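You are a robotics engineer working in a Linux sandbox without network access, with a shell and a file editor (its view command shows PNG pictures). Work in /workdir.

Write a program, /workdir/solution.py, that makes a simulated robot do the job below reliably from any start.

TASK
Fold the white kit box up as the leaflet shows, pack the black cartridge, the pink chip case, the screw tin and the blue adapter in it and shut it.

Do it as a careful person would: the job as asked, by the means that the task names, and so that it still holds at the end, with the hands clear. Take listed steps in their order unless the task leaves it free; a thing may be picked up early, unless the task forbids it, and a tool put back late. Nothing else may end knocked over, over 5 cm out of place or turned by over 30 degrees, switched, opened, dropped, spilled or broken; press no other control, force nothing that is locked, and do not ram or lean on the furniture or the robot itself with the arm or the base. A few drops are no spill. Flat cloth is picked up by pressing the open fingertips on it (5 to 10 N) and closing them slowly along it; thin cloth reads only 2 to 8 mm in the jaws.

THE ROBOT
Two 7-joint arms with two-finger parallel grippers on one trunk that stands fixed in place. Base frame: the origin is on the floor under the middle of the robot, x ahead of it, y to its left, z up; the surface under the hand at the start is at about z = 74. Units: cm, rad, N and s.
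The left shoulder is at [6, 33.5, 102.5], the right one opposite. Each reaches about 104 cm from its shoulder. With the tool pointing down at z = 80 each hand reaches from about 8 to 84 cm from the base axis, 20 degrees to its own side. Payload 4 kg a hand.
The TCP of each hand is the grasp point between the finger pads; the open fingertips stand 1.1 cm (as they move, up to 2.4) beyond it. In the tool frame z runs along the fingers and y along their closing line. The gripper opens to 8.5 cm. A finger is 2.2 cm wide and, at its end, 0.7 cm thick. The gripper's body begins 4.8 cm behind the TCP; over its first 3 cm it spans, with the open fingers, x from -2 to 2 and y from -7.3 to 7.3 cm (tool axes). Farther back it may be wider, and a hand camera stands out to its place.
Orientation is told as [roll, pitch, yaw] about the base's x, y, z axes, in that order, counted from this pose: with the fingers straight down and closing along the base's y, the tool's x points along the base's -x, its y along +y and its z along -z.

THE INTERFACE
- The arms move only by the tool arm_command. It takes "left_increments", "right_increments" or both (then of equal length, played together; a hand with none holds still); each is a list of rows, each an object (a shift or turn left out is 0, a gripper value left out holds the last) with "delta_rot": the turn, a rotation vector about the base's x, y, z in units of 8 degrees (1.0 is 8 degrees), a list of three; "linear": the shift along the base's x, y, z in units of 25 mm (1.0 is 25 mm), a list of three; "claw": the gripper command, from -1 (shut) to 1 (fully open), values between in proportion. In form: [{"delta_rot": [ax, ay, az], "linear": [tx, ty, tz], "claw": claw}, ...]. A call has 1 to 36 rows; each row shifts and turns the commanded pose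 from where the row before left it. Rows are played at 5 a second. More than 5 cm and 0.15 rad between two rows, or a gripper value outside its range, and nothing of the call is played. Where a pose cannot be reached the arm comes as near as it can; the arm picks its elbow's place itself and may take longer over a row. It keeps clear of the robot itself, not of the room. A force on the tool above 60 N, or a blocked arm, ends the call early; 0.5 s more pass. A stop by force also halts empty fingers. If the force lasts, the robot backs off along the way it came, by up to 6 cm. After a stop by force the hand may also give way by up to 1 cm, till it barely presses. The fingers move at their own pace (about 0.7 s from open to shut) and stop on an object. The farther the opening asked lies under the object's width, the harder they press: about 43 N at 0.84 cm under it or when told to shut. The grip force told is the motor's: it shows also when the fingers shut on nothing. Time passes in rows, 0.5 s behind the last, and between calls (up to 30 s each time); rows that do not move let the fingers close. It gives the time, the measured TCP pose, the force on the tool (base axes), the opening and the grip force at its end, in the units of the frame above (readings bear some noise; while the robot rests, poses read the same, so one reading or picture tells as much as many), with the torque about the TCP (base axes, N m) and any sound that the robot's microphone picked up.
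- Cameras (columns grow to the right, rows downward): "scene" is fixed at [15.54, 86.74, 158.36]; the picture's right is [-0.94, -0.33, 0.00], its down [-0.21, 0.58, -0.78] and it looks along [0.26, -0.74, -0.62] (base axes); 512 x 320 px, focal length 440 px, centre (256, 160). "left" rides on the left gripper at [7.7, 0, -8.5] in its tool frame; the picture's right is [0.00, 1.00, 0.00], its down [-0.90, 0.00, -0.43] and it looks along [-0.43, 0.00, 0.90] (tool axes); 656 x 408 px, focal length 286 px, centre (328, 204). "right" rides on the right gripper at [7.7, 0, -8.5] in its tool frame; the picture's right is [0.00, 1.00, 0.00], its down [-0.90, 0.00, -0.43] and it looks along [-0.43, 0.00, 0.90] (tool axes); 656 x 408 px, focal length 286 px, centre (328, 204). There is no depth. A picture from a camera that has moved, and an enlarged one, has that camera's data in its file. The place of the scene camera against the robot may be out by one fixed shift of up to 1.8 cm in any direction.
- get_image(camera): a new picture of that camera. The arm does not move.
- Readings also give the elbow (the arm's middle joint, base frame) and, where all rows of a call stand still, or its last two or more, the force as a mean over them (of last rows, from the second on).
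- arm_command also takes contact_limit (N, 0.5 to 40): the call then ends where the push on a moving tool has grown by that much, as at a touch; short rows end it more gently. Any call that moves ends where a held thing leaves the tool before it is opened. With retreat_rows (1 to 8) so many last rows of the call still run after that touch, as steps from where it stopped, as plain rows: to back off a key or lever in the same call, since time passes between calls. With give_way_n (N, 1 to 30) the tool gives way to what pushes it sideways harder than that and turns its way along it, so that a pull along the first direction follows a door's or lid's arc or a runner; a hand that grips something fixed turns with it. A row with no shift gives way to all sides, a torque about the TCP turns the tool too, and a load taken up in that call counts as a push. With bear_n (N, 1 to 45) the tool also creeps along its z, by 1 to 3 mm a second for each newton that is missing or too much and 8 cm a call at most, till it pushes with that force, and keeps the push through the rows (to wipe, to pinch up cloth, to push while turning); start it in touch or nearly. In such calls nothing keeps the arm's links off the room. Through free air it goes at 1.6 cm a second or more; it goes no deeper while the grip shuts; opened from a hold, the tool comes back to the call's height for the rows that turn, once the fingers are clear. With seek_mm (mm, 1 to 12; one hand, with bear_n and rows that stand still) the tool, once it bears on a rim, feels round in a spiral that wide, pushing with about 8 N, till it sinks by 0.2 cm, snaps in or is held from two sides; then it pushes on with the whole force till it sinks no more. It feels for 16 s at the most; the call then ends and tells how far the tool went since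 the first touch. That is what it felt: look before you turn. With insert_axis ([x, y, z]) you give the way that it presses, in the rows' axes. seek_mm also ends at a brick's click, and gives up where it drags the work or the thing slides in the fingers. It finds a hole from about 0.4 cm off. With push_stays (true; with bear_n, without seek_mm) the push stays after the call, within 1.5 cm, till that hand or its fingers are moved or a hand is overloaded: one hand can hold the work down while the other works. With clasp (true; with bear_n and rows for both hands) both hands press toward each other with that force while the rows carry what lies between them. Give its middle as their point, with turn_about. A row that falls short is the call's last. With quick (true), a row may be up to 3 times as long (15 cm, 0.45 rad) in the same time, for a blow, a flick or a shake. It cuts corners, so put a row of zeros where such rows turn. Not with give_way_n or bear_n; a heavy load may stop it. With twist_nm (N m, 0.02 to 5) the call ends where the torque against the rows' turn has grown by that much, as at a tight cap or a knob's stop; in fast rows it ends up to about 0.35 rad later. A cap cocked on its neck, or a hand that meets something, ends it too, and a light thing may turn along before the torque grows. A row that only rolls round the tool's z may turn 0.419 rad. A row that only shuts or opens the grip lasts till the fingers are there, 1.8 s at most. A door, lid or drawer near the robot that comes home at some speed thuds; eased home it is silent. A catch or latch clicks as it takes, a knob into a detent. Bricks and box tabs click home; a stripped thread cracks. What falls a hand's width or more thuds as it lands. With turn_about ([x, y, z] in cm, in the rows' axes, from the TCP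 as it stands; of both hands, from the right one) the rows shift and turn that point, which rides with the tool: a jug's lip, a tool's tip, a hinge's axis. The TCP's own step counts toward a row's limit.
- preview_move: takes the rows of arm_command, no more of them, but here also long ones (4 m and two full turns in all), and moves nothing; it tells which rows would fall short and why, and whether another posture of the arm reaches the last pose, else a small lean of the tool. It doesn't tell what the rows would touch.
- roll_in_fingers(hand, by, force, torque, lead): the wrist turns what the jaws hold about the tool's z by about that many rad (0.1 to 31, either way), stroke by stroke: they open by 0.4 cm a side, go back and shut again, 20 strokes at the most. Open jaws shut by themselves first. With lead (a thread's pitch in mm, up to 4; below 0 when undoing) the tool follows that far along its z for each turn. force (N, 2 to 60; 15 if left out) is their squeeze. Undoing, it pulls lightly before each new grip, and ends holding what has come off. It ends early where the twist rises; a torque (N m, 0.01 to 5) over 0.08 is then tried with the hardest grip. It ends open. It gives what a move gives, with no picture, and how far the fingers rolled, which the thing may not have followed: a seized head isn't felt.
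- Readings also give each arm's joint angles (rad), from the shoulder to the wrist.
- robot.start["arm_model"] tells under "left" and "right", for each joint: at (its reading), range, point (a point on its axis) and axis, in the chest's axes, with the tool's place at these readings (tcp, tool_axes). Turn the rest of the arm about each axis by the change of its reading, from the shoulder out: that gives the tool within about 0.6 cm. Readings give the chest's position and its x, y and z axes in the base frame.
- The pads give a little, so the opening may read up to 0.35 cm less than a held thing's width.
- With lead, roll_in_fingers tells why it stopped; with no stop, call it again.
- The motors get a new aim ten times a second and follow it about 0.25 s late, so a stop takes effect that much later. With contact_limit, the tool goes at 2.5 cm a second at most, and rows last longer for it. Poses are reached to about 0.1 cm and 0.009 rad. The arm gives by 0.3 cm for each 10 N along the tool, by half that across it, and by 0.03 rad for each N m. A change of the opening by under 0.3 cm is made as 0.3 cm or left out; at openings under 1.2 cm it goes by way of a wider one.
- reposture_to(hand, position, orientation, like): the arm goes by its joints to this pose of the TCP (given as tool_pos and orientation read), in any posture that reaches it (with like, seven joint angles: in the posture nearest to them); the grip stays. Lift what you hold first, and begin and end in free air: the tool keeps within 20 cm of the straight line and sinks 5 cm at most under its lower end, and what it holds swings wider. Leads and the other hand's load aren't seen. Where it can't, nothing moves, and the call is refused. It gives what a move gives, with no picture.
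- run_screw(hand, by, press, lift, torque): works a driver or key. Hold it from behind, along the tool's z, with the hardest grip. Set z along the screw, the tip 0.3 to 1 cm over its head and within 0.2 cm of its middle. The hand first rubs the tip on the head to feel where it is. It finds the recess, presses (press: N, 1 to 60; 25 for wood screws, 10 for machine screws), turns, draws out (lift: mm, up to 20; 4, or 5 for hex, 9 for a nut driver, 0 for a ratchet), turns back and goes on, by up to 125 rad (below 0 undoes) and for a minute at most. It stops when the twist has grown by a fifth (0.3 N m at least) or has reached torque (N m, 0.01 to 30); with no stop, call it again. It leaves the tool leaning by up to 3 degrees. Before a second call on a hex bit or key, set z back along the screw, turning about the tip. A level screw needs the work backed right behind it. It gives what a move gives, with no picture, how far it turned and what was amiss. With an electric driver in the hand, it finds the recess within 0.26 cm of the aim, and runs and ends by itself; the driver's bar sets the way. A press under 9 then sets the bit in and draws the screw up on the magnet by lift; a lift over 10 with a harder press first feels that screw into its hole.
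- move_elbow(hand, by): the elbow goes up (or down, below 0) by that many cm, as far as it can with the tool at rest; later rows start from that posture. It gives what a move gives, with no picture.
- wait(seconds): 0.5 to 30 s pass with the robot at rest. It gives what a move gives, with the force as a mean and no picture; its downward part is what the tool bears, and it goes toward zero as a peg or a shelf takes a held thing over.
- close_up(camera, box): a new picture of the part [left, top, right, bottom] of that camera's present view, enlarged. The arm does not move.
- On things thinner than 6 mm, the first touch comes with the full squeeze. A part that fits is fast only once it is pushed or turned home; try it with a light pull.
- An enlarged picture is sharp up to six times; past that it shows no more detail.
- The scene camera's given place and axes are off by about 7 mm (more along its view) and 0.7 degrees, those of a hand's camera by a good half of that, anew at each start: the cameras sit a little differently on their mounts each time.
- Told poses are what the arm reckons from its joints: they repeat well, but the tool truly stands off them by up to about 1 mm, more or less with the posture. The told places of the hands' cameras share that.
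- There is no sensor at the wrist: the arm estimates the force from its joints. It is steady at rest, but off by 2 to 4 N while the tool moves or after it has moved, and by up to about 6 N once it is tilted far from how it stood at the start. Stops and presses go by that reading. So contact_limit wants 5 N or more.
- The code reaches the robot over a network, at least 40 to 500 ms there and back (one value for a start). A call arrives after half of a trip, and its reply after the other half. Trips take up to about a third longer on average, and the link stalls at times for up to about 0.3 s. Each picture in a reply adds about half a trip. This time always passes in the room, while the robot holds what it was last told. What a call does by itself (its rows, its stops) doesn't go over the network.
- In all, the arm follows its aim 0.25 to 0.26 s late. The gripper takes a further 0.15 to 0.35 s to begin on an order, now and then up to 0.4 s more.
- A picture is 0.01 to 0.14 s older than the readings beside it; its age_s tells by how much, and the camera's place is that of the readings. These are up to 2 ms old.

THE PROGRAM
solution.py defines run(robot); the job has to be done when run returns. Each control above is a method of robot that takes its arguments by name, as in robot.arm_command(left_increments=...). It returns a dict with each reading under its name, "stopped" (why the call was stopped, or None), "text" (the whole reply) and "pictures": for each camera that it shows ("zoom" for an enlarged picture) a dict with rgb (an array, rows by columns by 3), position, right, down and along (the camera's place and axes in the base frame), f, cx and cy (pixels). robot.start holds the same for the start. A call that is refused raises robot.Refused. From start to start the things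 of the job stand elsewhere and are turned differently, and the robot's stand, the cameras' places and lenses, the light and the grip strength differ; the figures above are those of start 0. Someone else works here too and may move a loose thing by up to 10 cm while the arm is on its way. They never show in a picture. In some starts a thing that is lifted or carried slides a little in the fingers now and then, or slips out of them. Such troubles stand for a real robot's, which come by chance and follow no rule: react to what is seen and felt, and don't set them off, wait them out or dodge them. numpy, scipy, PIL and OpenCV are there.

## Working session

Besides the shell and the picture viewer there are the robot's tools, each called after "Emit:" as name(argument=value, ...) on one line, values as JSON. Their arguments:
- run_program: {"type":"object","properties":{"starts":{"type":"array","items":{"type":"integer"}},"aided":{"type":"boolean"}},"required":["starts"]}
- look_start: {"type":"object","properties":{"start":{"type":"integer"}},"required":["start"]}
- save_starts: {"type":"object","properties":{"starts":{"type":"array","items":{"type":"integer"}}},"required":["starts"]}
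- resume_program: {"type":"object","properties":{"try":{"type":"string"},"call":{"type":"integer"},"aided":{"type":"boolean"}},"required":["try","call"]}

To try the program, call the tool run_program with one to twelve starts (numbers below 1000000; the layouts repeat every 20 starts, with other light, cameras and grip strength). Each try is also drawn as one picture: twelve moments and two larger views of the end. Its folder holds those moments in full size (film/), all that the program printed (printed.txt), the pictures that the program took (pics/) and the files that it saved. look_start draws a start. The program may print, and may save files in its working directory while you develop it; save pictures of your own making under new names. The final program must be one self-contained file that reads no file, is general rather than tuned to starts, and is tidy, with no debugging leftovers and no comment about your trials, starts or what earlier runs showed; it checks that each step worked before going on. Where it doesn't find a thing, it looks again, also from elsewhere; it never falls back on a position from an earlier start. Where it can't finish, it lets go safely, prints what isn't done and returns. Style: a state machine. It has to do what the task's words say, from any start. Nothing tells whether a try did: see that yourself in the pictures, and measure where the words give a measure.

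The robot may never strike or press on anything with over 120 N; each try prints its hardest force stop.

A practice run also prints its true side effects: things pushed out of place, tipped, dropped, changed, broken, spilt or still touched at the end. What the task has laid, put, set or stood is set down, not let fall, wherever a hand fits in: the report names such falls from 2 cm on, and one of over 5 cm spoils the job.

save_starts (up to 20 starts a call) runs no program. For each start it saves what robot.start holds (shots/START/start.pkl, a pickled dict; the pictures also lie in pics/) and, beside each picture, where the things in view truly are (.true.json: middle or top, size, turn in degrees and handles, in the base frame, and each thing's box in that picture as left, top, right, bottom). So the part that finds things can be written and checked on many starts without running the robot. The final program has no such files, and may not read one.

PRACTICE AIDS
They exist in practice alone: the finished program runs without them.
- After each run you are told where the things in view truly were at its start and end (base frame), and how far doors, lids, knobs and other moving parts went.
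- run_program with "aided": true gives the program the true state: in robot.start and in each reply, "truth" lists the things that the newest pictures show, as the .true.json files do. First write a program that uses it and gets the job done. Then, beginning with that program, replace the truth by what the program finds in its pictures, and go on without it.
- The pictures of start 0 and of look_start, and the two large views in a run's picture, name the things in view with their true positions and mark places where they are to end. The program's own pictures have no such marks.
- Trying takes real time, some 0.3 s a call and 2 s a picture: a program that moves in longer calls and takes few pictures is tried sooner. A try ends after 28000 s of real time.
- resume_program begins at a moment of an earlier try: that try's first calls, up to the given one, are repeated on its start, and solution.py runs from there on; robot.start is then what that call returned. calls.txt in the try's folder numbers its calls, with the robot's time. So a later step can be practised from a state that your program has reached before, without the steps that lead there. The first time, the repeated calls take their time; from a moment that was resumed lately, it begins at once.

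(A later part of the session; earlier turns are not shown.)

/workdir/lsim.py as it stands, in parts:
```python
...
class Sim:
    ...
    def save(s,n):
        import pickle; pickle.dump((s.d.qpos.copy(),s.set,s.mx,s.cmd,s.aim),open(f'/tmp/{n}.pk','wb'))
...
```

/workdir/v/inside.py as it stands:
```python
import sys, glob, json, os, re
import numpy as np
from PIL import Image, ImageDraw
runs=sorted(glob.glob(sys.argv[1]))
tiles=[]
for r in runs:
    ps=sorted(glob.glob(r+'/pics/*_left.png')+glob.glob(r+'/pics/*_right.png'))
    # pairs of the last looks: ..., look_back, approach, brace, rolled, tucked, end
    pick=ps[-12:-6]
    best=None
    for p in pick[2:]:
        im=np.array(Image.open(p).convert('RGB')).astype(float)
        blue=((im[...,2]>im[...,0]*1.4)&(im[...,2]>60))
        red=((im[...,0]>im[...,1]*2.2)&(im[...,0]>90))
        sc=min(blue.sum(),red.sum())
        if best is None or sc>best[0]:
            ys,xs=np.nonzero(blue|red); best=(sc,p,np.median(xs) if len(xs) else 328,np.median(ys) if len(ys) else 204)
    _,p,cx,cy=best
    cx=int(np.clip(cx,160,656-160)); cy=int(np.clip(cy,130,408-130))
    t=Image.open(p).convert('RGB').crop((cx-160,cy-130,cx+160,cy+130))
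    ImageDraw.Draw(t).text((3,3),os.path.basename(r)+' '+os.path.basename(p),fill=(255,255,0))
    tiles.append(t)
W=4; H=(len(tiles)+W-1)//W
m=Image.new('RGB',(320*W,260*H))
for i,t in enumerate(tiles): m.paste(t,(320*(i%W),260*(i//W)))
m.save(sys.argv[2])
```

View /tmp/in2.png

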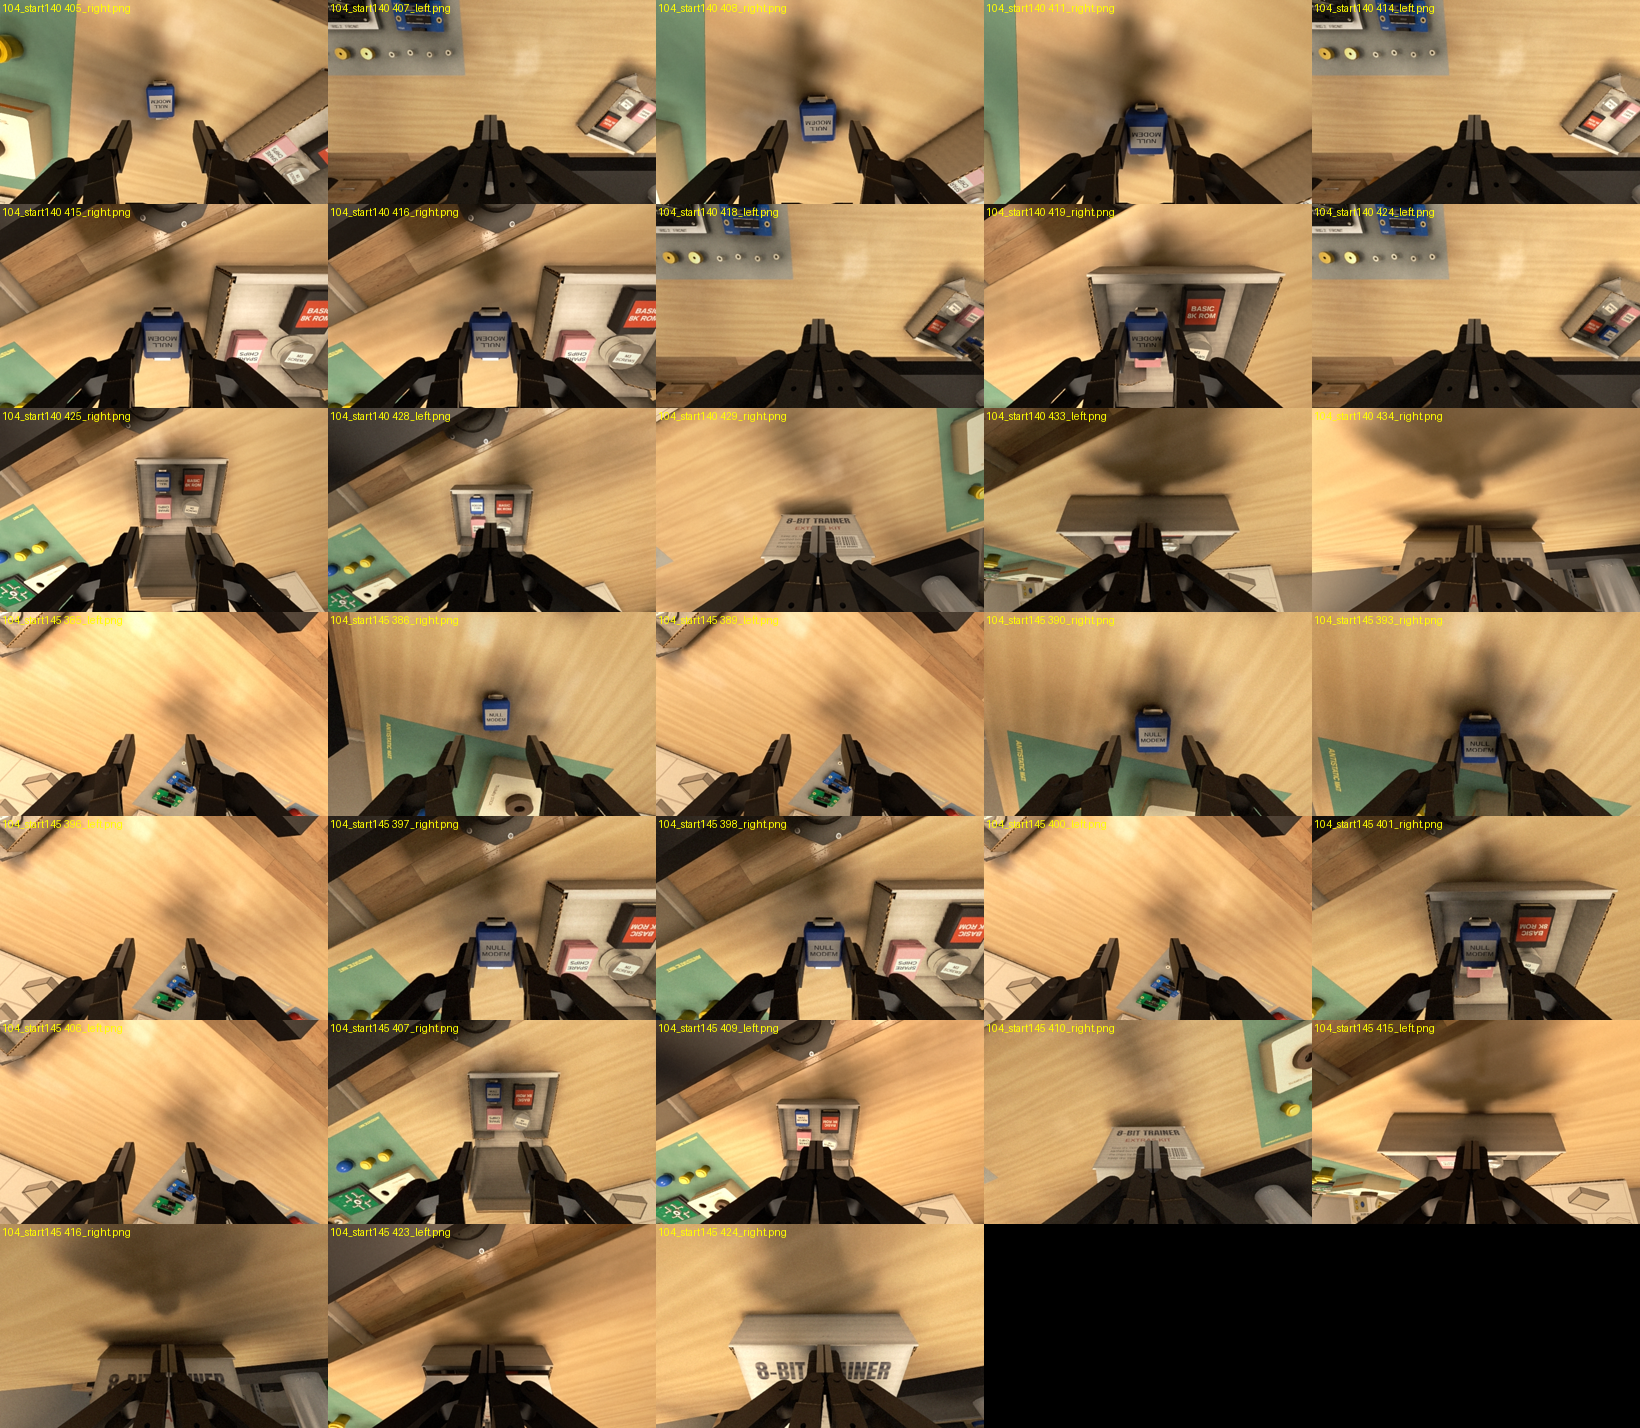

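Emit:
run_program(starts=[150,151,152,153,154,155,156,157,158,159])

```text
start 150: the program ran to its end; ended at 1162 s after 436 calls; force stops 0; side effects: none; picture: runs/105_start150/film.png
truly, at the start (base frame, cm): white kit box middle [44.5, -4.0, 74.1], turned -126.0 degrees; black cartridge middle [50.5, 24.6, 74.9], turned -168.0 degrees; white kit box inside top [44.6, -4.1, 74.3], turned -126.0 degrees; pink chip case middle [64.0, 11.9, 75.0], turned -135.0 degrees; screw tin middle [37.0, -34.5, 75.0], turned 103.0 degrees; blue adapter middle [43.1, -26.4, 74.8], turned 90.0 degrees; white kit box right lid wing middle [54.0, -23.0, 74.1], turned to 0.0 degrees (shut 90.0, open 0.0); joystick cover middle [44.5, -48.0, 76.3], turned -88.0 degrees; white kit box right back ear middle [45.8, -18.3, 74.1], turned to 0.0 degrees (shut 90.0, open 0.0); white kit box lid flap middle [66.5, -20.0, 74.1], turned to 0.0 degrees (shut 90.0, open 0.0); white kit box lid middle [59.5, -14.9, 74.1], turned to 0.0 degrees (shut 90.0, open 0.0); white kit box left front ear middle [42.9, 10.5, 74.1], turned to -0.0 degrees (shut 90.0, open 0.0); white kit box left side middle [50.9, 4.8, 74.1], turned to 0.0 degrees (shut 90.0, open 0.0); fire button middle [32.5, -44.5, 75.4], turned -90.0 degrees; white kit box front wall middle [36.7, 1.7, 74.1], turned to -0.0 degrees (shut 90.0, open 0.0); white kit box wall top middle [34.7, 3.1, 74.1], turned to -0.0 degrees (shut 90.0, open 0.0)
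truly, at the end (base frame, cm): white kit box inside top [40.8, -3.7, 74.3], turned -124.0 degrees; white kit box wall top middle [34.8, 0.4, 78.5], turned to 87.9 degrees (shut 90.0, open 0.0); white kit box front wall middle [34.5, 0.6, 76.3], turned to 89.3 degrees (shut 90.0, open 0.0); white kit box inner wall middle [35.1, 0.2, 76.4], turned to 91.2 degrees (shut 90.0, open 0.0); white kit box lid flap middle [35.4, 0.0, 76.3], turned to 88.3 degrees (shut 90.0, open 0.0); white kit box lid middle [41.1, -3.8, 78.2], turned to 91.9 degrees (shut 90.0, open 0.0); white kit box back wall middle [46.8, -7.7, 76.3], turned to 90.0 degrees (shut 90.0, open 0.0); white kit box left lid wing middle [45.4, 3.0, 76.6], turned to 94.8 degrees (shut 90.0, open 0.0); white kit box right lid wing middle [36.4, -10.4, 76.6], turned to 94.6 degrees (shut 90.0, open 0.0); white kit box left side middle [45.6, 3.6, 76.3], turned to 89.3 degrees (shut 90.0, open 0.0); white kit box right side middle [35.8, -10.7, 76.3], turned to 89.3 degrees (shut 90.0, open 0.0); leaflet middle [83.7, -14.0, 87.3], turned -91.0 degrees; joystick cover middle [44.5, -48.0, 76.3], turned -88.0 degrees; fire button middle [32.5, -44.5, 75.4], turned -90.0 degrees
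truly, parts that move: white kit box right lid wing turns from 90 (shut) to 0 (open) degrees: 0 at the start, -0.5 to 165.4 on the way, 94.6 at the end; white kit box right back ear turns from 90 (shut) to 0 (open) degrees: 0 at the start, -26.5 to 142.8 on the way, 89.5 at the end; white kit box lid flap turns from 90 (shut) to 0 (open) degrees: 0 at the start, 0 to 106.8 on the way, 88.3 at the end; white kit box lid turns from 90 (shut) to 0 (open) degrees: 0 at the start, -0.1 to 91.9 on the way, 91.9 at the end; white kit box left front ear turns from 90 (shut) to 0 (open) degrees: -0 at the start, -25.1 to 145.2 on the way, 89.5 at the end; white kit box left side turns from 90 (shut) to 0 (open) degrees: 0 at the start, 0 to 145.1 on the way, 89.3 at the end; white kit box front wall turns from 90 (shut) to 0 (open) degrees: -0 at the start, -0.1 to 90.7 on the way, 89.3 at the end; white kit box wall top turns from 90 (shut) to 0 (open) degrees: -0 at the start, -0 to 98.5 on the way, 87.9 at the end
lift the lid's edge: the edge of the blank slips off the finger
pack a part: the screw tin is not in sight
The box is folded, packed and shut.

start 151: the program ran to its end; ended at 939 s after 425 calls; force stops 0; side effects: none; picture: runs/105_start151/film.png
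truly, at the start (base frame, cm): white kit box middle [41.9, -1.6, 74.1], turned -90.0 degrees; black cartridge middle [61.0, 20.5, 74.9], turned -152.0 degrees; white kit box inside top [42.0, -1.6, 74.3], turned -90.0 degrees; pink chip case middle [37.5, 18.5, 75.0], turned 159.0 degrees; screw tin middle [25.6, -18.6, 75.0], turned 112.0 degrees; blue adapter middle [39.5, -20.8, 74.8], turned 168.0 degrees; joystick cover middle [44.5, -38.0, 76.3], turned -88.0 degrees; white kit box right back ear middle [51.3, -12.5, 74.1], turned to 0.0 degrees (shut 90.0, open 0.0); white kit box right side middle [41.8, -12.4, 74.1], turned to 0.0 degrees (shut 90.0, open 0.0); white kit box left back ear middle [51.4, 9.1, 74.1], turned to 0.0 degrees (shut 90.0, open 0.0); white kit box right lid wing middle [60.7, -11.6, 74.1], turned to 0.0 degrees (shut 90.0, open 0.0); fire button middle [32.5, -34.5, 75.4], turned -90.0 degrees; white kit box left side middle [41.9, 9.2, 74.1], turned to 0.0 degrees (shut 90.0, open 0.0); white kit box left lid wing middle [60.8, 8.1, 74.1], turned to 0.0 degrees (shut 90.0, open 0.0); white kit box right front ear middle [32.0, -12.4, 74.1], turned to -0.0 degrees (shut 90.0, open 0.0); white kit box back wall middle [51.4, -1.7, 74.1], turned to -0.0 degrees (shut 90.0, open 0.0)
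truly, at the end (base frame, cm): white kit box inside top [36.2, -1.8, 74.3], turned -112.0 degrees; white kit box wall top middle [29.4, 0.9, 78.5], turned to 89.7 degrees (shut 90.0, open 0.0); white kit box front wall middle [29.1, 1.0, 76.3], turned to 89.3 degrees (shut 90.0, open 0.0); white kit box inner wall middle [29.8, 0.8, 76.3], turned to 89.4 degrees (shut 90.0, open 0.0); white kit box lid middle [36.5, -1.9, 78.2], turned to 92.2 degrees (shut 90.0, open 0.0); white kit box lid flap middle [30.1, 0.6, 76.2], turned to 88.0 degrees (shut 90.0, open 0.0); white kit box back wall middle [42.9, -4.5, 76.3], turned to 89.9 degrees (shut 90.0, open 0.0); white kit box right lid wing middle [33.3, -9.3, 76.6], turned to 96.8 degrees (shut 90.0, open 0.0); white kit box left lid wing middle [39.3, 5.6, 76.6], turned to 94.9 degrees (shut 90.0, open 0.0); white kit box right side middle [32.8, -9.8, 76.3], turned to 89.3 degrees (shut 90.0, open 0.0); white kit box left side middle [39.3, 6.3, 76.3], turned to 89.3 degrees (shut 90.0, open 0.0); leaflet middle [82.9, -0.8, 87.3], turned -91.0 degrees; joystick cover middle [44.5, -38.0, 76.3], turned -88.0 degrees; fire button middle [32.5, -34.5, 75.4], turned -90.0 degrees; fire button middle [32.5, -40.9, 75.4], turned -90.0 degrees
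truly, parts that move: white kit box right back ear turns from 90 (shut) to 0 (open) degrees: 0 at the start, -27.9 to 148 on the way, 89.5 at the end; white kit box right side turns from 90 (shut) to 0 (open) degrees: 0 at the start, -0.1 to 146.3 on the way, 89.3 at the end; white kit box left back ear turns from 90 (shut) to 0 (open) degrees: 0 at the start, -27.9 to 144.8 on the way, 89.5 at the end; white kit box right lid wing turns from 90 (shut) to 0 (open) degrees: 0 at the start, 0 to 168.9 on the way, 96.8 at the end; white kit box left side turns from 90 (shut) to 0 (open) degrees: 0 at the start, -0.1 to 146.3 on the way, 89.3 at the end; white kit box left lid wing turns from 90 (shut) to 0 (open) degrees: 0 at the start, 0 to 167.1 on the way, 94.9 at the end; white kit box right front ear turns from 90 (shut) to 0 (open) degrees: -0 at the start, -27.9 to 145.8 on the way, 89.5 at the end; white kit box back wall turns from 90 (shut) to 0 (open) degrees: -0 at the start, -0.1 to 90.6 on the way, 89.9 at the end
pack a part: a move was stopped (stopped in row 18 (left hand): the held thing left the tool; the commanded pose is now the measured one)
The box is folded, packed and shut.

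start 152: the program ran to its end; ended at 938 s after 413 calls; force stops 0; side effects: none; picture: runs/105_start152/film.png
truly, at the start (base frame, cm): white kit box middle [45.1, 3.5, 74.2], turned 9.0 degrees; black cartridge middle [68.0, 25.1, 74.9], turned 120.0 degrees; white kit box inside top [45.1, 3.6, 74.3], turned 9.0 degrees; pink chip case middle [60.6, 10.4, 75.0], turned 120.0 degrees; screw tin middle [64.7, -28.9, 75.0], turned 20.0 degrees; blue adapter middle [62.9, -13.9, 74.8], turned -59.0 degrees; white kit box right lid wing middle [51.8, 23.7, 74.1], turned to 0.0 degrees (shut 90.0, open 0.0); white kit box lid middle [42.2, 21.8, 74.1], turned to 0.1 degrees (shut 90.0, open 0.0); white kit box right back ear middle [54.3, 14.6, 74.2], turned to 0.0 degrees (shut 90.0, open 0.0); white kit box lid flap middle [40.8, 30.3, 74.1], turned to 0.0 degrees (shut 90.0, open 0.0); white kit box back wall middle [43.6, 12.9, 74.2], turned to -0.1 degrees (shut 90.0, open 0.0); white kit box left lid wing middle [32.4, 20.6, 74.1], turned to 0.0 degrees (shut 90.0, open 0.0); white kit box right side middle [55.8, 5.2, 74.2], turned to -0.0 degrees (shut 90.0, open 0.0); white kit box left back ear middle [33.0, 11.1, 74.2], turned to 0.0 degrees (shut 90.0, open 0.0); white kit box inner wall middle [47.4, -10.9, 74.2], turned to 0.0 degrees (shut 90.0, open 0.0); white kit box wall top middle [47.0, -8.5, 74.2], turned to 0.0 degrees (shut 90.0, open 0.0)
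truly, at the end (base frame, cm): white kit box inside top [44.7, 0.5, 74.3], turned -56.0 degrees; white kit box wall top middle [38.7, -3.6, 78.5], turned to 85.6 degrees (shut 90.0, open 0.0); white kit box inner wall middle [39.0, -3.4, 76.4], turned to 93.4 degrees (shut 90.0, open 0.0); white kit box front wall middle [38.4, -3.8, 76.3], turned to 89.3 degrees (shut 90.0, open 0.0); white kit box lid middle [45.0, 0.7, 78.2], turned to 92.2 degrees (shut 90.0, open 0.0); white kit box lid flap middle [39.3, -3.2, 76.2], turned to 88.0 degrees (shut 90.0, open 0.0); white kit box back wall middle [50.7, 4.6, 76.3], turned to 90.0 degrees (shut 90.0, open 0.0); white kit box left lid wing middle [40.2, 7.2, 76.6], turned to 94.2 degrees (shut 90.0, open 0.0); white kit box right lid wing middle [49.4, -6.2, 76.6], turned to 92.3 degrees (shut 90.0, open 0.0); white kit box left side middle [39.6, 7.5, 76.3], turned to 89.3 degrees (shut 90.0, open 0.0); white kit box right side middle [49.4, -6.8, 76.3], turned to 89.3 degrees (shut 90.0, open 0.0); leaflet middle [84.0, 2.6, 87.3], turned -92.0 degrees; nylon spacer middle [56.1, 46.7, 74.7], turned -90.0 degrees; joystick cover middle [49.5, -43.0, 76.3], turned -88.0 degrees
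truly, parts that move: white kit box right lid wing turns from 90 (shut) to 0 (open) degrees: 0 at the start, 0 to 160.4 on the way, 92.3 at the end; white kit box lid turns from 90 (shut) to 0 (open) degrees: 0.1 at the start, -0.2 to 92.2 on the way, 92.2 at the end; white kit box right back ear turns from 90 (shut) to 0 (open) degrees: 0 at the start, -14.1 to 142.2 on the way, 89.5 at the end; white kit box lid flap turns from 90 (shut) to 0 (open) degrees: 0 at the start, 0 to 104.1 on the way, 88 at the end; white kit box back wall turns from 90 (shut) to 0 (open) degrees: -0.1 at the start, -0.1 to 90.6 on the way, 90 at the end; white kit box left lid wing turns from 90 (shut) to 0 (open) degrees: 0 at the start, 0 to 164.5 on the way, 94.2 at the end; white kit box right side turns from 90 (shut) to 0 (open) degrees: -0 at the start, -0 to 141.1 on the way, 89.3 at the end; white kit box left back ear turns from 90 (shut) to 0 (open) degrees: 0 at the start, -22 to 146.6 on the way, 89.5 at the end
The box is folded, packed and shut.

start 153: the program ran to its end; ended at 853 s after 383 calls; force stops 0; side effects: none; picture: runs/105_start153/film.png
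truly, at the start (base frame, cm): white kit box middle [49.2, -6.2, 74.2], turned -99.0 degrees; black cartridge middle [55.7, 14.3, 74.9], turned 17.0 degrees; white kit box inside top [49.4, -6.2, 74.3], turned -99.0 degrees; pink chip case middle [72.9, 12.9, 75.0], turned -172.0 degrees; screw tin middle [36.5, -34.1, 75.0], turned 98.0 degrees; blue adapter middle [48.4, -27.1, 74.8], turned -58.0 degrees; white kit box right back ear middle [56.8, -18.4, 74.2], turned to 0.0 degrees (shut 90.0, open 0.0); joystick cover middle [49.5, -48.0, 76.3], turned -88.0 degrees; white kit box left side middle [51.0, 4.5, 74.2], turned to -0.0 degrees (shut 90.0, open 0.0); white kit box right side middle [47.5, -16.8, 74.2], turned to -0.0 degrees (shut 90.0, open 0.0); white kit box left back ear middle [60.4, 2.9, 74.2], turned to 0.0 degrees (shut 90.0, open 0.0); white kit box right lid wing middle [66.3, -19.0, 74.1], turned to 0.0 degrees (shut 90.0, open 0.0); white kit box left front ear middle [41.4, 6.1, 74.2], turned to -0.0 degrees (shut 90.0, open 0.0); fire button middle [37.5, -44.5, 75.4], turned -90.0 degrees; white kit box back wall middle [58.7, -7.7, 74.2], turned to -0.1 degrees (shut 90.0, open 0.0); white kit box left lid wing middle [69.5, 0.4, 74.1], turned to 0.0 degrees (shut 90.0, open 0.0)
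truly, at the end (base frame, cm): white kit box inside top [42.7, -2.0, 74.3], turned -123.0 degrees; white kit box wall top middle [36.6, 2.0, 78.5], turned to 88.0 degrees (shut 90.0, open 0.0); white kit box front wall middle [36.3, 2.2, 76.3], turned to 89.3 degrees (shut 90.0, open 0.0); white kit box inner wall middle [36.9, 1.8, 76.4], turned to 91.1 degrees (shut 90.0, open 0.0); white kit box lid flap middle [37.2, 1.6, 76.2], turned to 88.1 degrees (shut 90.0, open 0.0); white kit box lid middle [43.0, -2.2, 78.2], turned to 92.1 degrees (shut 90.0, open 0.0); white kit box back wall middle [48.7, -6.0, 76.3], turned to 90.0 degrees (shut 90.0, open 0.0); white kit box right lid wing middle [38.3, -8.8, 76.6], turned to 94.7 degrees (shut 90.0, open 0.0); white kit box left lid wing middle [47.2, 4.7, 76.6], turned to 95.5 degrees (shut 90.0, open 0.0); white kit box right side middle [37.8, -9.1, 76.3], turned to 89.3 degrees (shut 90.0, open 0.0); white kit box left side middle [47.3, 5.4, 76.3], turned to 89.3 degrees (shut 90.0, open 0.0); leaflet middle [89.4, -8.7, 87.3], turned -85.0 degrees; joystick cover middle [49.5, -48.0, 76.3], turned -88.0 degrees; fire button middle [37.5, -44.5, 75.4], turned -90.0 degrees
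truly, parts that move: white kit box right back ear turns from 90 (shut) to 0 (open) degrees: 0 at the start, -28.8 to 144.9 on the way, 89.5 at the end; white kit box left side turns from 90 (shut) to 0 (open) degrees: -0 at the start, -0 to 145.6 on the way, 89.3 at the end; white kit box right side turns from 90 (shut) to 0 (open) degrees: -0 at the start, -0.1 to 146.9 on the way, 89.3 at the end; white kit box left back ear turns from 90 (shut) to 0 (open) degrees: 0 at the start, -26.2 to 146.7 on the way, 89.5 at the end; white kit box right lid wing turns from 90 (shut) to 0 (open) degrees: 0 at the start, 0 to 164.4 on the way, 94.7 at the end; white kit box left front ear turns from 90 (shut) to 0 (open) degrees: -0 at the start, -26.2 to 145.5 on the way, 89.5 at the end; white kit box back wall turns from 90 (shut) to 0 (open) degrees: -0.1 at the start, -0.1 to 90.6 on the way, 90 at the end; white kit box left lid wing turns from 90 (shut) to 0 (open) degrees: 0 at the start, 0 to 166.4 on the way, 95.5 at the end
The box is folded, packed and shut.

start 154: the program ran to its end; ended at 965 s after 413 calls; force stops 0; side effects: none; picture: runs/105_start154/film.png
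truly, at the start (base frame, cm): white kit box middle [51.9, -6.9, 74.1], turned -73.0 degrees; black cartridge middle [68.3, 19.9, 74.9], turned 141.0 degrees; white kit box inside top [52.1, -6.9, 74.3], turned -73.0 degrees; pink chip case middle [42.7, 12.7, 75.0], turned -37.0 degrees; screw tin middle [65.4, -38.7, 75.0], turned 109.0 degrees; blue adapter middle [57.6, -29.5, 74.8], turned -96.0 degrees; white kit box right front ear middle [45.8, -20.2, 74.1], turned to -0.0 degrees (shut 90.0, open 0.0); white kit box right side middle [55.2, -17.2, 74.1], turned to 0.0 degrees (shut 90.0, open 0.0); white kit box front wall middle [42.8, -9.8, 74.1], turned to -0.0 degrees (shut 90.0, open 0.0); white kit box wall top middle [40.4, -10.5, 74.1], turned to -0.0 degrees (shut 90.0, open 0.0); white kit box inner wall middle [38.1, -11.3, 74.1], turned to 0.0 degrees (shut 90.0, open 0.0); white kit box left back ear middle [57.8, 6.2, 74.1], turned to 0.0 degrees (shut 90.0, open 0.0); fire button middle [42.5, -44.5, 75.4], turned -90.0 degrees; white kit box left side middle [48.7, 3.4, 74.1], turned to 0.0 degrees (shut 90.0, open 0.0); white kit box right back ear middle [64.2, -14.4, 74.1], turned to 0.0 degrees (shut 90.0, open 0.0); joystick cover middle [54.5, -48.0, 76.3], turned -88.0 degrees
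truly, at the end (base frame, cm): white kit box inside top [50.8, -13.6, 74.3], turned -39.0 degrees; white kit box wall top middle [46.3, -19.3, 78.5], turned to 82.4 degrees (shut 90.0, open 0.0); white kit box inner wall middle [46.5, -19.0, 76.4], turned to 96.6 degrees (shut 90.0, open 0.0); white kit box front wall middle [46.1, -19.5, 76.3], turned to 89.4 degrees (shut 90.0, open 0.0); white kit box lid middle [51.0, -13.3, 78.1], turned to 92.8 degrees (shut 90.0, open 0.0); white kit box back wall middle [55.4, -8.0, 76.3], turned to 90.0 degrees (shut 90.0, open 0.0); white kit box left lid wing middle [44.6, -8.4, 76.5], turned to 93.9 degrees (shut 90.0, open 0.0); white kit box right lid wing middle [57.1, -18.5, 76.5], turned to 97.6 degrees (shut 90.0, open 0.0); white kit box left side middle [44.0, -8.3, 76.3], turned to 89.4 degrees (shut 90.0, open 0.0); white kit box right side middle [57.5, -19.2, 76.3], turned to 89.4 degrees (shut 90.0, open 0.0); fire button middle [42.5, -44.5, 75.4], turned -90.0 degrees; leaflet middle [93.6, -3.8, 87.3], turned -80.0 degrees; joystick cover middle [54.5, -48.0, 76.3], turned -88.0 degrees; fire button middle [42.5, -50.9, 75.4], turned -90.0 degrees; joystick ball middle [40.5, -57.5, 75.6], turned -90.0 degrees
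truly, parts that move: white kit box right front ear turns from 90 (shut) to 0 (open) degrees: -0 at the start, -23.7 to 147.1 on the way, 89.5 at the end; white kit box right side turns from 90 (shut) to 0 (open) degrees: 0 at the start, 0 to 144.6 on the way, 89.4 at the end; white kit box front wall turns from 90 (shut) to 0 (open) degrees: -0 at the start, -0 to 90.7 on the way, 89.4 at the end; white kit box wall top turns from 90 (shut) to 0 (open) degrees: -0 at the start, -0 to 98.5 on the way, 82.4 at the end; white kit box inner wall turns from 90 (shut) to 0 (open) degrees: 0 at the start, -0.2 to 107 on the way, 96.6 at the end; white kit box left back ear turns from 90 (shut) to 0 (open) degrees: 0 at the start, -27.3 to 146.1 on the way, 89.5 at the end; white kit box left side turns from 90 (shut) to 0 (open) degrees: 0 at the start, 0 to 145.9 on the way, 89.4 at the end; white kit box right back ear turns from 90 (shut) to 0 (open) degrees: 0 at the start, -23.7 to 141.6 on the way, 89.5 at the end
The box is folded, packed and shut.

start 155: the program ran to its end; ended at 1240 s after 478 calls; force stops 0; side effects: none; picture: runs/105_start155/film.png
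truly, at the start (base frame, cm): white kit box middle [41.4, -2.5, 74.1], turned -65.0 degrees; black cartridge middle [56.7, 21.7, 74.9], turned 87.0 degrees; white kit box inside top [41.6, -2.5, 74.3], turned -65.0 degrees; pink chip case middle [45.4, 21.3, 75.0], turned 178.0 degrees; screw tin middle [41.1, -25.1, 75.0], turned -144.0 degrees; blue adapter middle [57.4, -20.8, 74.8], turned -18.0 degrees; white kit box left lid wing middle [54.5, 14.3, 74.1], turned to 0.0 degrees (shut 90.0, open 0.0); white kit box left back ear middle [45.5, 11.3, 74.1], turned to 0.0 degrees (shut 90.0, open 0.0); white kit box lid middle [58.3, 5.3, 74.1], turned to 0.0 degrees (shut 90.0, open 0.0); white kit box back wall middle [50.1, 1.5, 74.1], turned to -0.0 degrees (shut 90.0, open 0.0); white kit box left side middle [36.9, 7.3, 74.1], turned to 0.0 degrees (shut 90.0, open 0.0); white kit box lid flap middle [66.2, 8.9, 74.1], turned to 0.0 degrees (shut 90.0, open 0.0); joystick cover middle [49.5, -43.0, 76.3], turned -88.0 degrees; white kit box right lid wing middle [62.7, -3.5, 74.1], turned to 0.0 degrees (shut 90.0, open 0.0); white kit box right side middle [45.9, -12.4, 74.1], turned to 0.0 degrees (shut 90.0, open 0.0); white kit box right front ear middle [37.0, -16.4, 74.1], turned to -0.0 degrees (shut 90.0, open 0.0)
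truly, at the end (base frame, cm): white kit box inside top [48.8, -5.4, 74.3], turned -46.0 degrees; white kit box wall top middle [43.6, -10.4, 78.5], turned to 88.6 degrees (shut 90.0, open 0.0); white kit box front wall middle [43.3, -10.6, 76.3], turned to 89.3 degrees (shut 90.0, open 0.0); white kit box inner wall middle [43.9, -10.1, 76.4], turned to 90.4 degrees (shut 90.0, open 0.0); white kit box lid middle [49.1, -5.1, 78.2], turned to 92.4 degrees (shut 90.0, open 0.0); white kit box lid flap middle [44.1, -9.9, 76.2], turned to 87.8 degrees (shut 90.0, open 0.0); white kit box back wall middle [54.0, -0.4, 76.3], turned to 90.0 degrees (shut 90.0, open 0.0); white kit box left lid wing middle [43.3, 0.5, 76.5], turned to 94.1 degrees (shut 90.0, open 0.0); white kit box right lid wing middle [54.5, -11.1, 76.5], turned to 93.2 degrees (shut 90.0, open 0.0); white kit box right side middle [54.7, -11.7, 76.3], turned to 89.3 degrees (shut 90.0, open 0.0); white kit box left side middle [42.7, 0.8, 76.3], turned to 89.3 degrees (shut 90.0, open 0.0); leaflet middle [90.8, -9.8, 87.3], turned -87.0 degrees; fire button middle [37.5, -39.5, 75.4], turned -90.0 degrees; joystick cover middle [49.5, -43.0, 76.3], turned -88.0 degrees
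truly, parts that move: white kit box left lid wing turns from 90 (shut) to 0 (open) degrees: 0 at the start, 0 to 163.9 on the way, 94.1 at the end; white kit box left back ear turns from 90 (shut) to 0 (open) degrees: 0 at the start, -27.9 to 143.9 on the way, 89.5 at the end; white kit box lid turns from 90 (shut) to 0 (open) degrees: 0 at the start, 0 to 92.4 on the way, 92.4 at the end; white kit box back wall turns from 90 (shut) to 0 (open) degrees: -0 at the start, -0.1 to 90.6 on the way, 90 at the end; white kit box left side turns from 90 (shut) to 0 (open) degrees: 0 at the start, 0 to 146.7 on the way, 89.3 at the end; white kit box lid flap turns from 90 (shut) to 0 (open) degrees: 0 at the start, 0 to 106.2 on the way, 87.8 at the end; white kit box right lid wing turns from 90 (shut) to 0 (open) degrees: 0 at the start, 0 to 163.9 on the way, 93.2 at the end; white kit box right side turns from 90 (shut) to 0 (open) degrees: 0 at the start, 0 to 146.2 on the way, 89.3 at the end
pack a part: the screw tin is not in sight
The box is folded, packed and shut.

start 156: the program ran to its end; ended at 871 s after 392 calls; force stops 0; side effects: none; picture: runs/105_start156/film.png
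truly, at the start (base frame, cm): white kit box middle [48.2, -5.9, 74.1], turned -106.0 degrees; black cartridge middle [34.2, 12.6, 74.9], turned 40.0 degrees; white kit box inside top [48.3, -6.0, 74.3], turned -106.0 degrees; pink chip case middle [53.1, 27.0, 75.0], turned 174.0 degrees; screw tin middle [42.8, -27.0, 75.0], turned -26.0 degrees; blue adapter middle [58.9, -31.2, 74.8], turned 12.0 degrees; joystick cover middle [49.5, -43.0, 76.3], turned -88.0 degrees; white kit box left side middle [51.2, 4.5, 74.1], turned to 0.0 degrees (shut 90.0, open 0.0); white kit box left front ear middle [41.8, 7.2, 74.1], turned to -0.0 degrees (shut 90.0, open 0.0); fire button middle [37.5, -39.5, 75.4], turned -90.0 degrees; white kit box right side middle [45.1, -16.3, 74.1], turned to 0.0 degrees (shut 90.0, open 0.0); fire button middle [37.5, -45.9, 75.4], turned -90.0 degrees; white kit box right back ear middle [54.3, -18.9, 74.1], turned to 0.0 degrees (shut 90.0, open 0.0); white kit box left back ear middle [60.3, 1.8, 74.1], turned to 0.0 degrees (shut 90.0, open 0.0); white kit box right front ear middle [35.7, -13.5, 74.1], turned to -0.0 degrees (shut 90.0, open 0.0); white kit box right lid wing middle [63.6, -20.6, 74.1], turned to 0.0 degrees (shut 90.0, open 0.0)
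truly, at the end (base frame, cm): white kit box inside top [45.4, -2.7, 74.3], turned -121.0 degrees; white kit box wall top middle [39.1, 1.1, 78.5], turned to 88.4 degrees (shut 90.0, open 0.0); white kit box front wall middle [38.8, 1.2, 76.3], turned to 89.3 degrees (shut 90.0, open 0.0); white kit box inner wall middle [39.5, 0.9, 76.4], turned to 90.7 degrees (shut 90.0, open 0.0); white kit box lid flap middle [39.8, 0.7, 76.2], turned to 87.7 degrees (shut 90.0, open 0.0); white kit box lid middle [45.6, -2.8, 78.2], turned to 92.5 degrees (shut 90.0, open 0.0); white kit box back wall middle [51.6, -6.4, 76.3], turned to 89.9 degrees (shut 90.0, open 0.0); white kit box right lid wing middle [41.3, -9.7, 76.5], turned to 92.4 degrees (shut 90.0, open 0.0); white kit box left lid wing middle [49.6, 4.2, 76.5], turned to 94.7 degrees (shut 90.0, open 0.0); white kit box right side middle [40.8, -10.0, 76.3], turned to 89.3 degrees (shut 90.0, open 0.0); white kit box left side middle [49.7, 4.9, 76.3], turned to 89.3 degrees (shut 90.0, open 0.0); leaflet middle [88.2, 5.8, 87.3], turned -90.0 degrees; joystick cover middle [49.5, -43.0, 76.3], turned -88.0 degrees; fire button middle [37.5, -39.5, 75.4], turned -90.0 degrees
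truly, parts that move: white kit box left side turns from 90 (shut) to 0 (open) degrees: 0 at the start, 0 to 145.1 on the way, 89.3 at the end; white kit box left front ear turns from 90 (shut) to 0 (open) degrees: -0 at the start, -24.9 to 145.8 on the way, 89.5 at the end; white kit box right side turns from 90 (shut) to 0 (open) degrees: 0 at the start, 0 to 146.5 on the way, 89.3 at the end; white kit box right back ear turns from 90 (shut) to 0 (open) degrees: 0 at the start, -27.9 to 144.6 on the way, 89.5 at the end; white kit box left back ear turns from 90 (shut) to 0 (open) degrees: 0 at the start, -24.9 to 145.3 on the way, 89.5 at the end; white kit box right front ear turns from 90 (shut) to 0 (open) degrees: -0 at the start, -27.9 to 146.5 on the way, 89.5 at the end; white kit box right lid wing turns from 90 (shut) to 0 (open) degrees: 0 at the start, -0.1 to 161.4 on the way, 92.4 at the end; white kit box front wall turns from 90 (shut) to 0 (open) degrees: -0 at the start, -0.1 to 90.7 on the way, 89.3 at the end
The box is folded, packed and shut.

start 157: the program ran to its end; ended at 920 s after 405 calls; force stops 0; side effects: none; picture: runs/105_start157/film.png
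truly, at the start (base frame, cm): white kit box middle [44.6, -3.1, 74.2], turned -75.0 degrees; black cartridge middle [54.9, 21.0, 74.9], turned 125.0 degrees; white kit box inside top [44.8, -3.0, 74.3], turned -75.0 degrees; pink chip case middle [64.3, 31.4, 75.0], turned -90.0 degrees; screw tin middle [52.9, -26.7, 75.0], turned -172.0 degrees; blue adapter middle [41.3, -27.3, 74.8], turned -38.0 degrees; joystick cover middle [49.5, -43.0, 76.3], turned -88.0 degrees; white kit box left back ear middle [51.1, 9.8, 74.2], turned to 0.0 degrees (shut 90.0, open 0.0); white kit box left lid wing middle [60.5, 11.2, 74.1], turned to 0.0 degrees (shut 90.0, open 0.0); white kit box right side middle [47.3, -13.6, 74.2], turned to -0.0 degrees (shut 90.0, open 0.0); fire button middle [37.5, -39.5, 75.4], turned -90.0 degrees; white kit box left side middle [41.9, 7.4, 74.2], turned to -0.0 degrees (shut 90.0, open 0.0); white kit box right back ear middle [56.5, -11.1, 74.2], turned to 0.0 degrees (shut 90.0, open 0.0); white kit box right front ear middle [37.9, -16.0, 74.2], turned to -0.0 degrees (shut 90.0, open 0.0); fire button middle [37.5, -45.9, 75.4], turned -90.0 degrees; white kit box back wall middle [53.9, -0.7, 74.2], turned to -0.1 degrees (shut 90.0, open 0.0)
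truly, at the end (base frame, cm): white kit box inside top [41.4, -2.9, 74.3], turned -110.0 degrees; white kit box wall top middle [34.5, -0.4, 78.5], turned to 90.3 degrees (shut 90.0, open 0.0); white kit box front wall middle [34.2, -0.3, 76.3], turned to 89.3 degrees (shut 90.0, open 0.0); white kit box inner wall middle [34.9, -0.6, 76.3], turned to 89.1 degrees (shut 90.0, open 0.0); white kit box lid flap middle [35.2, -0.7, 76.1], turned to 87.2 degrees (shut 90.0, open 0.0); white kit box lid middle [41.7, -3.0, 78.1], turned to 92.7 degrees (shut 90.0, open 0.0); white kit box back wall middle [48.2, -5.3, 76.3], turned to 89.8 degrees (shut 90.0, open 0.0); white kit box right lid wing middle [38.7, -10.6, 76.5], turned to 92.8 degrees (shut 90.0, open 0.0); white kit box right side middle [38.3, -11.0, 76.3], turned to 89.3 degrees (shut 90.0, open 0.0); white kit box left lid wing middle [44.2, 4.7, 76.5], turned to 93.7 degrees (shut 90.0, open 0.0); white kit box left side middle [44.1, 5.3, 76.3], turned to 89.3 degrees (shut 90.0, open 0.0); leaflet middle [90.6, 3.6, 87.3], turned -92.0 degrees; joystick cover middle [49.5, -43.0, 76.3], turned -88.0 degrees; fire button middle [37.5, -39.5, 75.4], turned -90.0 degrees
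truly, parts that move: white kit box left back ear turns from 90 (shut) to 0 (open) degrees: 0 at the start, -30.6 to 145 on the way, 89.5 at the end; white kit box left lid wing turns from 90 (shut) to 0 (open) degrees: 0 at the start, -0.9 to 164.7 on the way, 93.7 at the end; white kit box right side turns from 90 (shut) to 0 (open) degrees: -0 at the start, -0 to 145.7 on the way, 89.3 at the end; white kit box left side turns from 90 (shut) to 0 (open) degrees: -0 at the start, -0 to 147.3 on the way, 89.3 at the end; white kit box right back ear turns from 90 (shut) to 0 (open) degrees: 0 at the start, -26.7 to 148 on the way, 89.5 at the end; white kit box right front ear turns from 90 (shut) to 0 (open) degrees: -0 at the start, -26.7 to 146.1 on the way, 89.5 at the end; white kit box back wall turns from 90 (shut) to 0 (open) degrees: -0.1 at the start, -0.1 to 90.6 on the way, 89.8 at the end; white kit box wall top turns from 90 (shut) to 0 (open) degrees: 0 at the start, 0 to 98.6 on the way, 90.3 at the end
The box is folded, packed and shut.

start 158: the program ran to its end; ended at 933 s after 411 calls; force stops 0; side effects: none; picture: runs/105_start158/film.png
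truly, at the start (base frame, cm): white kit box middle [49.4, -14.6, 74.1], turned -61.0 degrees; black cartridge middle [64.7, 15.4, 74.9], turned -31.0 degrees; white kit box inside top [49.6, -14.5, 74.3], turned -61.0 degrees; pink chip case middle [46.6, 8.3, 75.0], turned -166.0 degrees; screw tin middle [30.8, -29.7, 75.0], turned -123.0 degrees; blue adapter middle [56.8, -33.9, 74.8], turned 90.0 degrees; white kit box left back ear middle [52.6, -0.5, 74.1], turned to 0.0 degrees (shut 90.0, open 0.0); white kit box left lid wing middle [61.3, 3.1, 74.1], turned to 0.0 degrees (shut 90.0, open 0.0); white kit box left side middle [44.2, -5.1, 74.1], turned to 0.0 degrees (shut 90.0, open 0.0); white kit box right front ear middle [46.1, -28.7, 74.1], turned to -0.0 degrees (shut 90.0, open 0.0); white kit box lid middle [65.8, -5.6, 74.1], turned to 0.0 degrees (shut 90.0, open 0.0); white kit box back wall middle [57.8, -10.0, 74.1], turned to -0.0 degrees (shut 90.0, open 0.0); fire button middle [37.5, -44.5, 75.4], turned -90.0 degrees; joystick cover middle [49.5, -48.0, 76.3], turned -88.0 degrees; white kit box inner wall middle [36.7, -21.5, 74.1], turned to 0.0 degrees (shut 90.0, open 0.0); white kit box lid flap middle [73.3, -1.5, 74.1], turned to 0.0 degrees (shut 90.0, open 0.0)
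truly, at the end (base frame, cm): white kit box middle [49.7, -14.0, 74.1], turned -37.0 degrees; white kit box inside top [49.8, -13.9, 74.3], turned -37.0 degrees; white kit box wall top middle [45.4, -19.7, 78.5], turned to 89.6 degrees (shut 90.0, open 0.0); white kit box front wall middle [45.2, -20.0, 76.3], turned to 89.3 degrees (shut 90.0, open 0.0); white kit box inner wall middle [45.6, -19.4, 76.3], turned to 89.4 degrees (shut 90.0, open 0.0); white kit box lid flap middle [45.8, -19.1, 76.2], turned to 87.8 degrees (shut 90.0, open 0.0); white kit box lid middle [50.0, -13.6, 78.2], turned to 92.3 degrees (shut 90.0, open 0.0); white kit box back wall middle [54.2, -8.1, 76.3], turned to 89.8 degrees (shut 90.0, open 0.0); white kit box left lid wing middle [43.5, -8.9, 76.6], turned to 95.2 degrees (shut 90.0, open 0.0); white kit box right lid wing middle [56.3, -18.7, 76.6], turned to 94.4 degrees (shut 90.0, open 0.0); white kit box left side middle [42.8, -8.8, 76.3], turned to 89.3 degrees (shut 90.0, open 0.0); white kit box right side middle [56.6, -19.3, 76.3], turned to 89.3 degrees (shut 90.0, open 0.0); leaflet middle [87.9, -0.8, 87.3], turned -92.0 degrees; joystick cover middle [49.5, -48.0, 76.3], turned -88.0 degrees
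truly, parts that move: white kit box left back ear turns from 90 (shut) to 0 (open) degrees: 0 at the start, -23.7 to 146.8 on the way, 89.5 at the end; white kit box left lid wing turns from 90 (shut) to 0 (open) degrees: 0 at the start, 0 to 166.2 on the way, 95.2 at the end; white kit box left side turns from 90 (shut) to 0 (open) degrees: 0 at the start, 0 to 144.6 on the way, 89.3 at the end; white kit box right front ear turns from 90 (shut) to 0 (open) degrees: -0 at the start, -23.8 to 145.7 on the way, 89.5 at the end; white kit box lid turns from 90 (shut) to 0 (open) degrees: 0 at the start, -0.7 to 92.3 on the way, 92.3 at the end; white kit box back wall turns from 90 (shut) to 0 (open) degrees: -0 at the start, -0.1 to 90.7 on the way, 89.8 at the end; white kit box inner wall turns from 90 (shut) to 0 (open) degrees: 0 at the start, -0.4 to 106.4 on the way, 89.4 at the end; white kit box lid flap turns from 90 (shut) to 0 (open) degrees: 0 at the start, 0 to 103.5 on the way, 87.8 at the end
The box is folded, packed and shut.

start 159: the program ran to its end; ended at 977 s after 437 calls; force stops 0; side effects: none; picture: runs/105_start159/film.png
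truly, at the start (base frame, cm): white kit box middle [39.9, -13.1, 74.1], turned -98.0 degrees; black cartridge middle [59.0, 5.6, 74.9], turned -141.0 degrees; white kit box inside top [40.1, -13.1, 74.3], turned -98.0 degrees; pink chip case middle [50.0, 11.2, 75.0], turned 54.0 degrees; screw tin middle [32.8, -34.4, 75.0], turned 178.0 degrees; blue adapter middle [50.9, -36.3, 74.8], turned -17.0 degrees; white kit box left side middle [41.5, -2.4, 74.1], turned to 0.0 degrees (shut 90.0, open 0.0); white kit box left front ear middle [31.8, -1.0, 74.1], turned to -0.0 degrees (shut 90.0, open 0.0); white kit box left back ear middle [50.9, -3.8, 74.1], turned to 0.0 degrees (shut 90.0, open 0.0); white kit box front wall middle [30.5, -11.7, 74.1], turned to -0.0 degrees (shut 90.0, open 0.0); white kit box wall top middle [28.0, -11.3, 74.1], turned to -0.0 degrees (shut 90.0, open 0.0); white kit box inner wall middle [25.6, -11.0, 74.1], turned to 0.0 degrees (shut 90.0, open 0.0); white kit box back wall middle [49.4, -14.4, 74.1], turned to -0.0 degrees (shut 90.0, open 0.0); joystick cover middle [44.5, -53.0, 76.3], turned -88.0 degrees; white kit box right back ear middle [47.8, -25.1, 74.1], turned to 0.0 degrees (shut 90.0, open 0.0); white kit box right lid wing middle [57.2, -25.5, 74.1], turned to 0.0 degrees (shut 90.0, open 0.0)
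truly, at the end (base frame, cm): white kit box inside top [37.6, -9.1, 74.3], turned -119.0 degrees; white kit box wall top middle [31.3, -5.5, 78.5], turned to 88.4 degrees (shut 90.0, open 0.0); white kit box front wall middle [31.0, -5.4, 76.3], turned to 89.3 degrees (shut 90.0, open 0.0); white kit box inner wall middle [31.6, -5.7, 76.4], turned to 90.7 degrees (shut 90.0, open 0.0); white kit box lid flap middle [31.9, -5.9, 76.2], turned to 88.0 degrees (shut 90.0, open 0.0); white kit box lid middle [37.9, -9.2, 78.2], turned to 92.2 degrees (shut 90.0, open 0.0); white kit box back wall middle [43.9, -12.6, 76.3], turned to 89.9 degrees (shut 90.0, open 0.0); white kit box right lid wing middle [33.8, -16.2, 76.6], turned to 93.2 degrees (shut 90.0, open 0.0); white kit box left lid wing middle [41.7, -2.0, 76.6], turned to 92.9 degrees (shut 90.0, open 0.0); white kit box right side middle [33.2, -16.6, 76.3], turned to 89.3 degrees (shut 90.0, open 0.0); white kit box left side middle [41.7, -1.4, 76.3], turned to 89.3 degrees (shut 90.0, open 0.0); leaflet middle [81.6, -11.0, 87.3], turned -82.0 degrees; joystick cover middle [44.5, -53.0, 76.3], turned -88.0 degrees; fire button middle [32.5, -49.5, 75.4], turned -90.0 degrees
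truly, parts that move: white kit box left side turns from 90 (shut) to 0 (open) degrees: 0 at the start, 0 to 146.7 on the way, 89.3 at the end; white kit box left front ear turns from 90 (shut) to 0 (open) degrees: -0 at the start, -27.9 to 147.1 on the way, 89.5 at the end; white kit box left back ear turns from 90 (shut) to 0 (open) degrees: 0 at the start, -27.9 to 146.9 on the way, 89.5 at the end; white kit box front wall turns from 90 (shut) to 0 (open) degrees: -0 at the start, -0.1 to 90.7 on the way, 89.3 at the end; white kit box wall top turns from 90 (shut) to 0 (open) degrees: -0 at the start, -0 to 98.3 on the way, 88.4 at the end; white kit box inner wall turns from 90 (shut) to 0 (open) degrees: 0 at the start, 0 to 107.8 on the way, 90.7 at the end; white kit box back wall turns from 90 (shut) to 0 (open) degrees: -0 at the start, -0.1 to 90.6 on the way, 89.9 at the end; white kit box right back ear turns from 90 (shut) to 0 (open) degrees: 0 at the start, -21 to 144.2 on the way, 89.5 at the end
pack a part: the screw tin is no longer where it was
pack a part: the screw tin has slid in the fingers
The box is folded, packed and shut.
```

```bash
cd /workdir; md5sum solution.py keep/solution104.py; python3 v/inside.py 'runs/105_*' /tmp/in.png
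python3 - <<'E'
from PIL import Image, ImageDraw
import glob
rs=sorted(glob.glob('/workdir/runs/105_*'))
m=Image.new('RGB',(4*400,3*250))
for i,r in enumerate(rs):
    t=Image.open(r+'/film.png').convert('RGB').crop((640,600,1280,1000)).resize((400,250)); ImageDraw.Draw(t).text((2,2),r[-8:],fill='red'); m.paste(t,(i%4*400,i//4*250))
m.save('/tmp/end.png')
E
ls runs/105_start154/film | tail -4
```

```text
a41be49114c7a9ba9910cca48dd295d0  solution.py
a41be49114c7a9ba9910cca48dd295d0  keep/solution104.py
08_469s.png
09_608s.png
10_834s.png
11_965s.png
```

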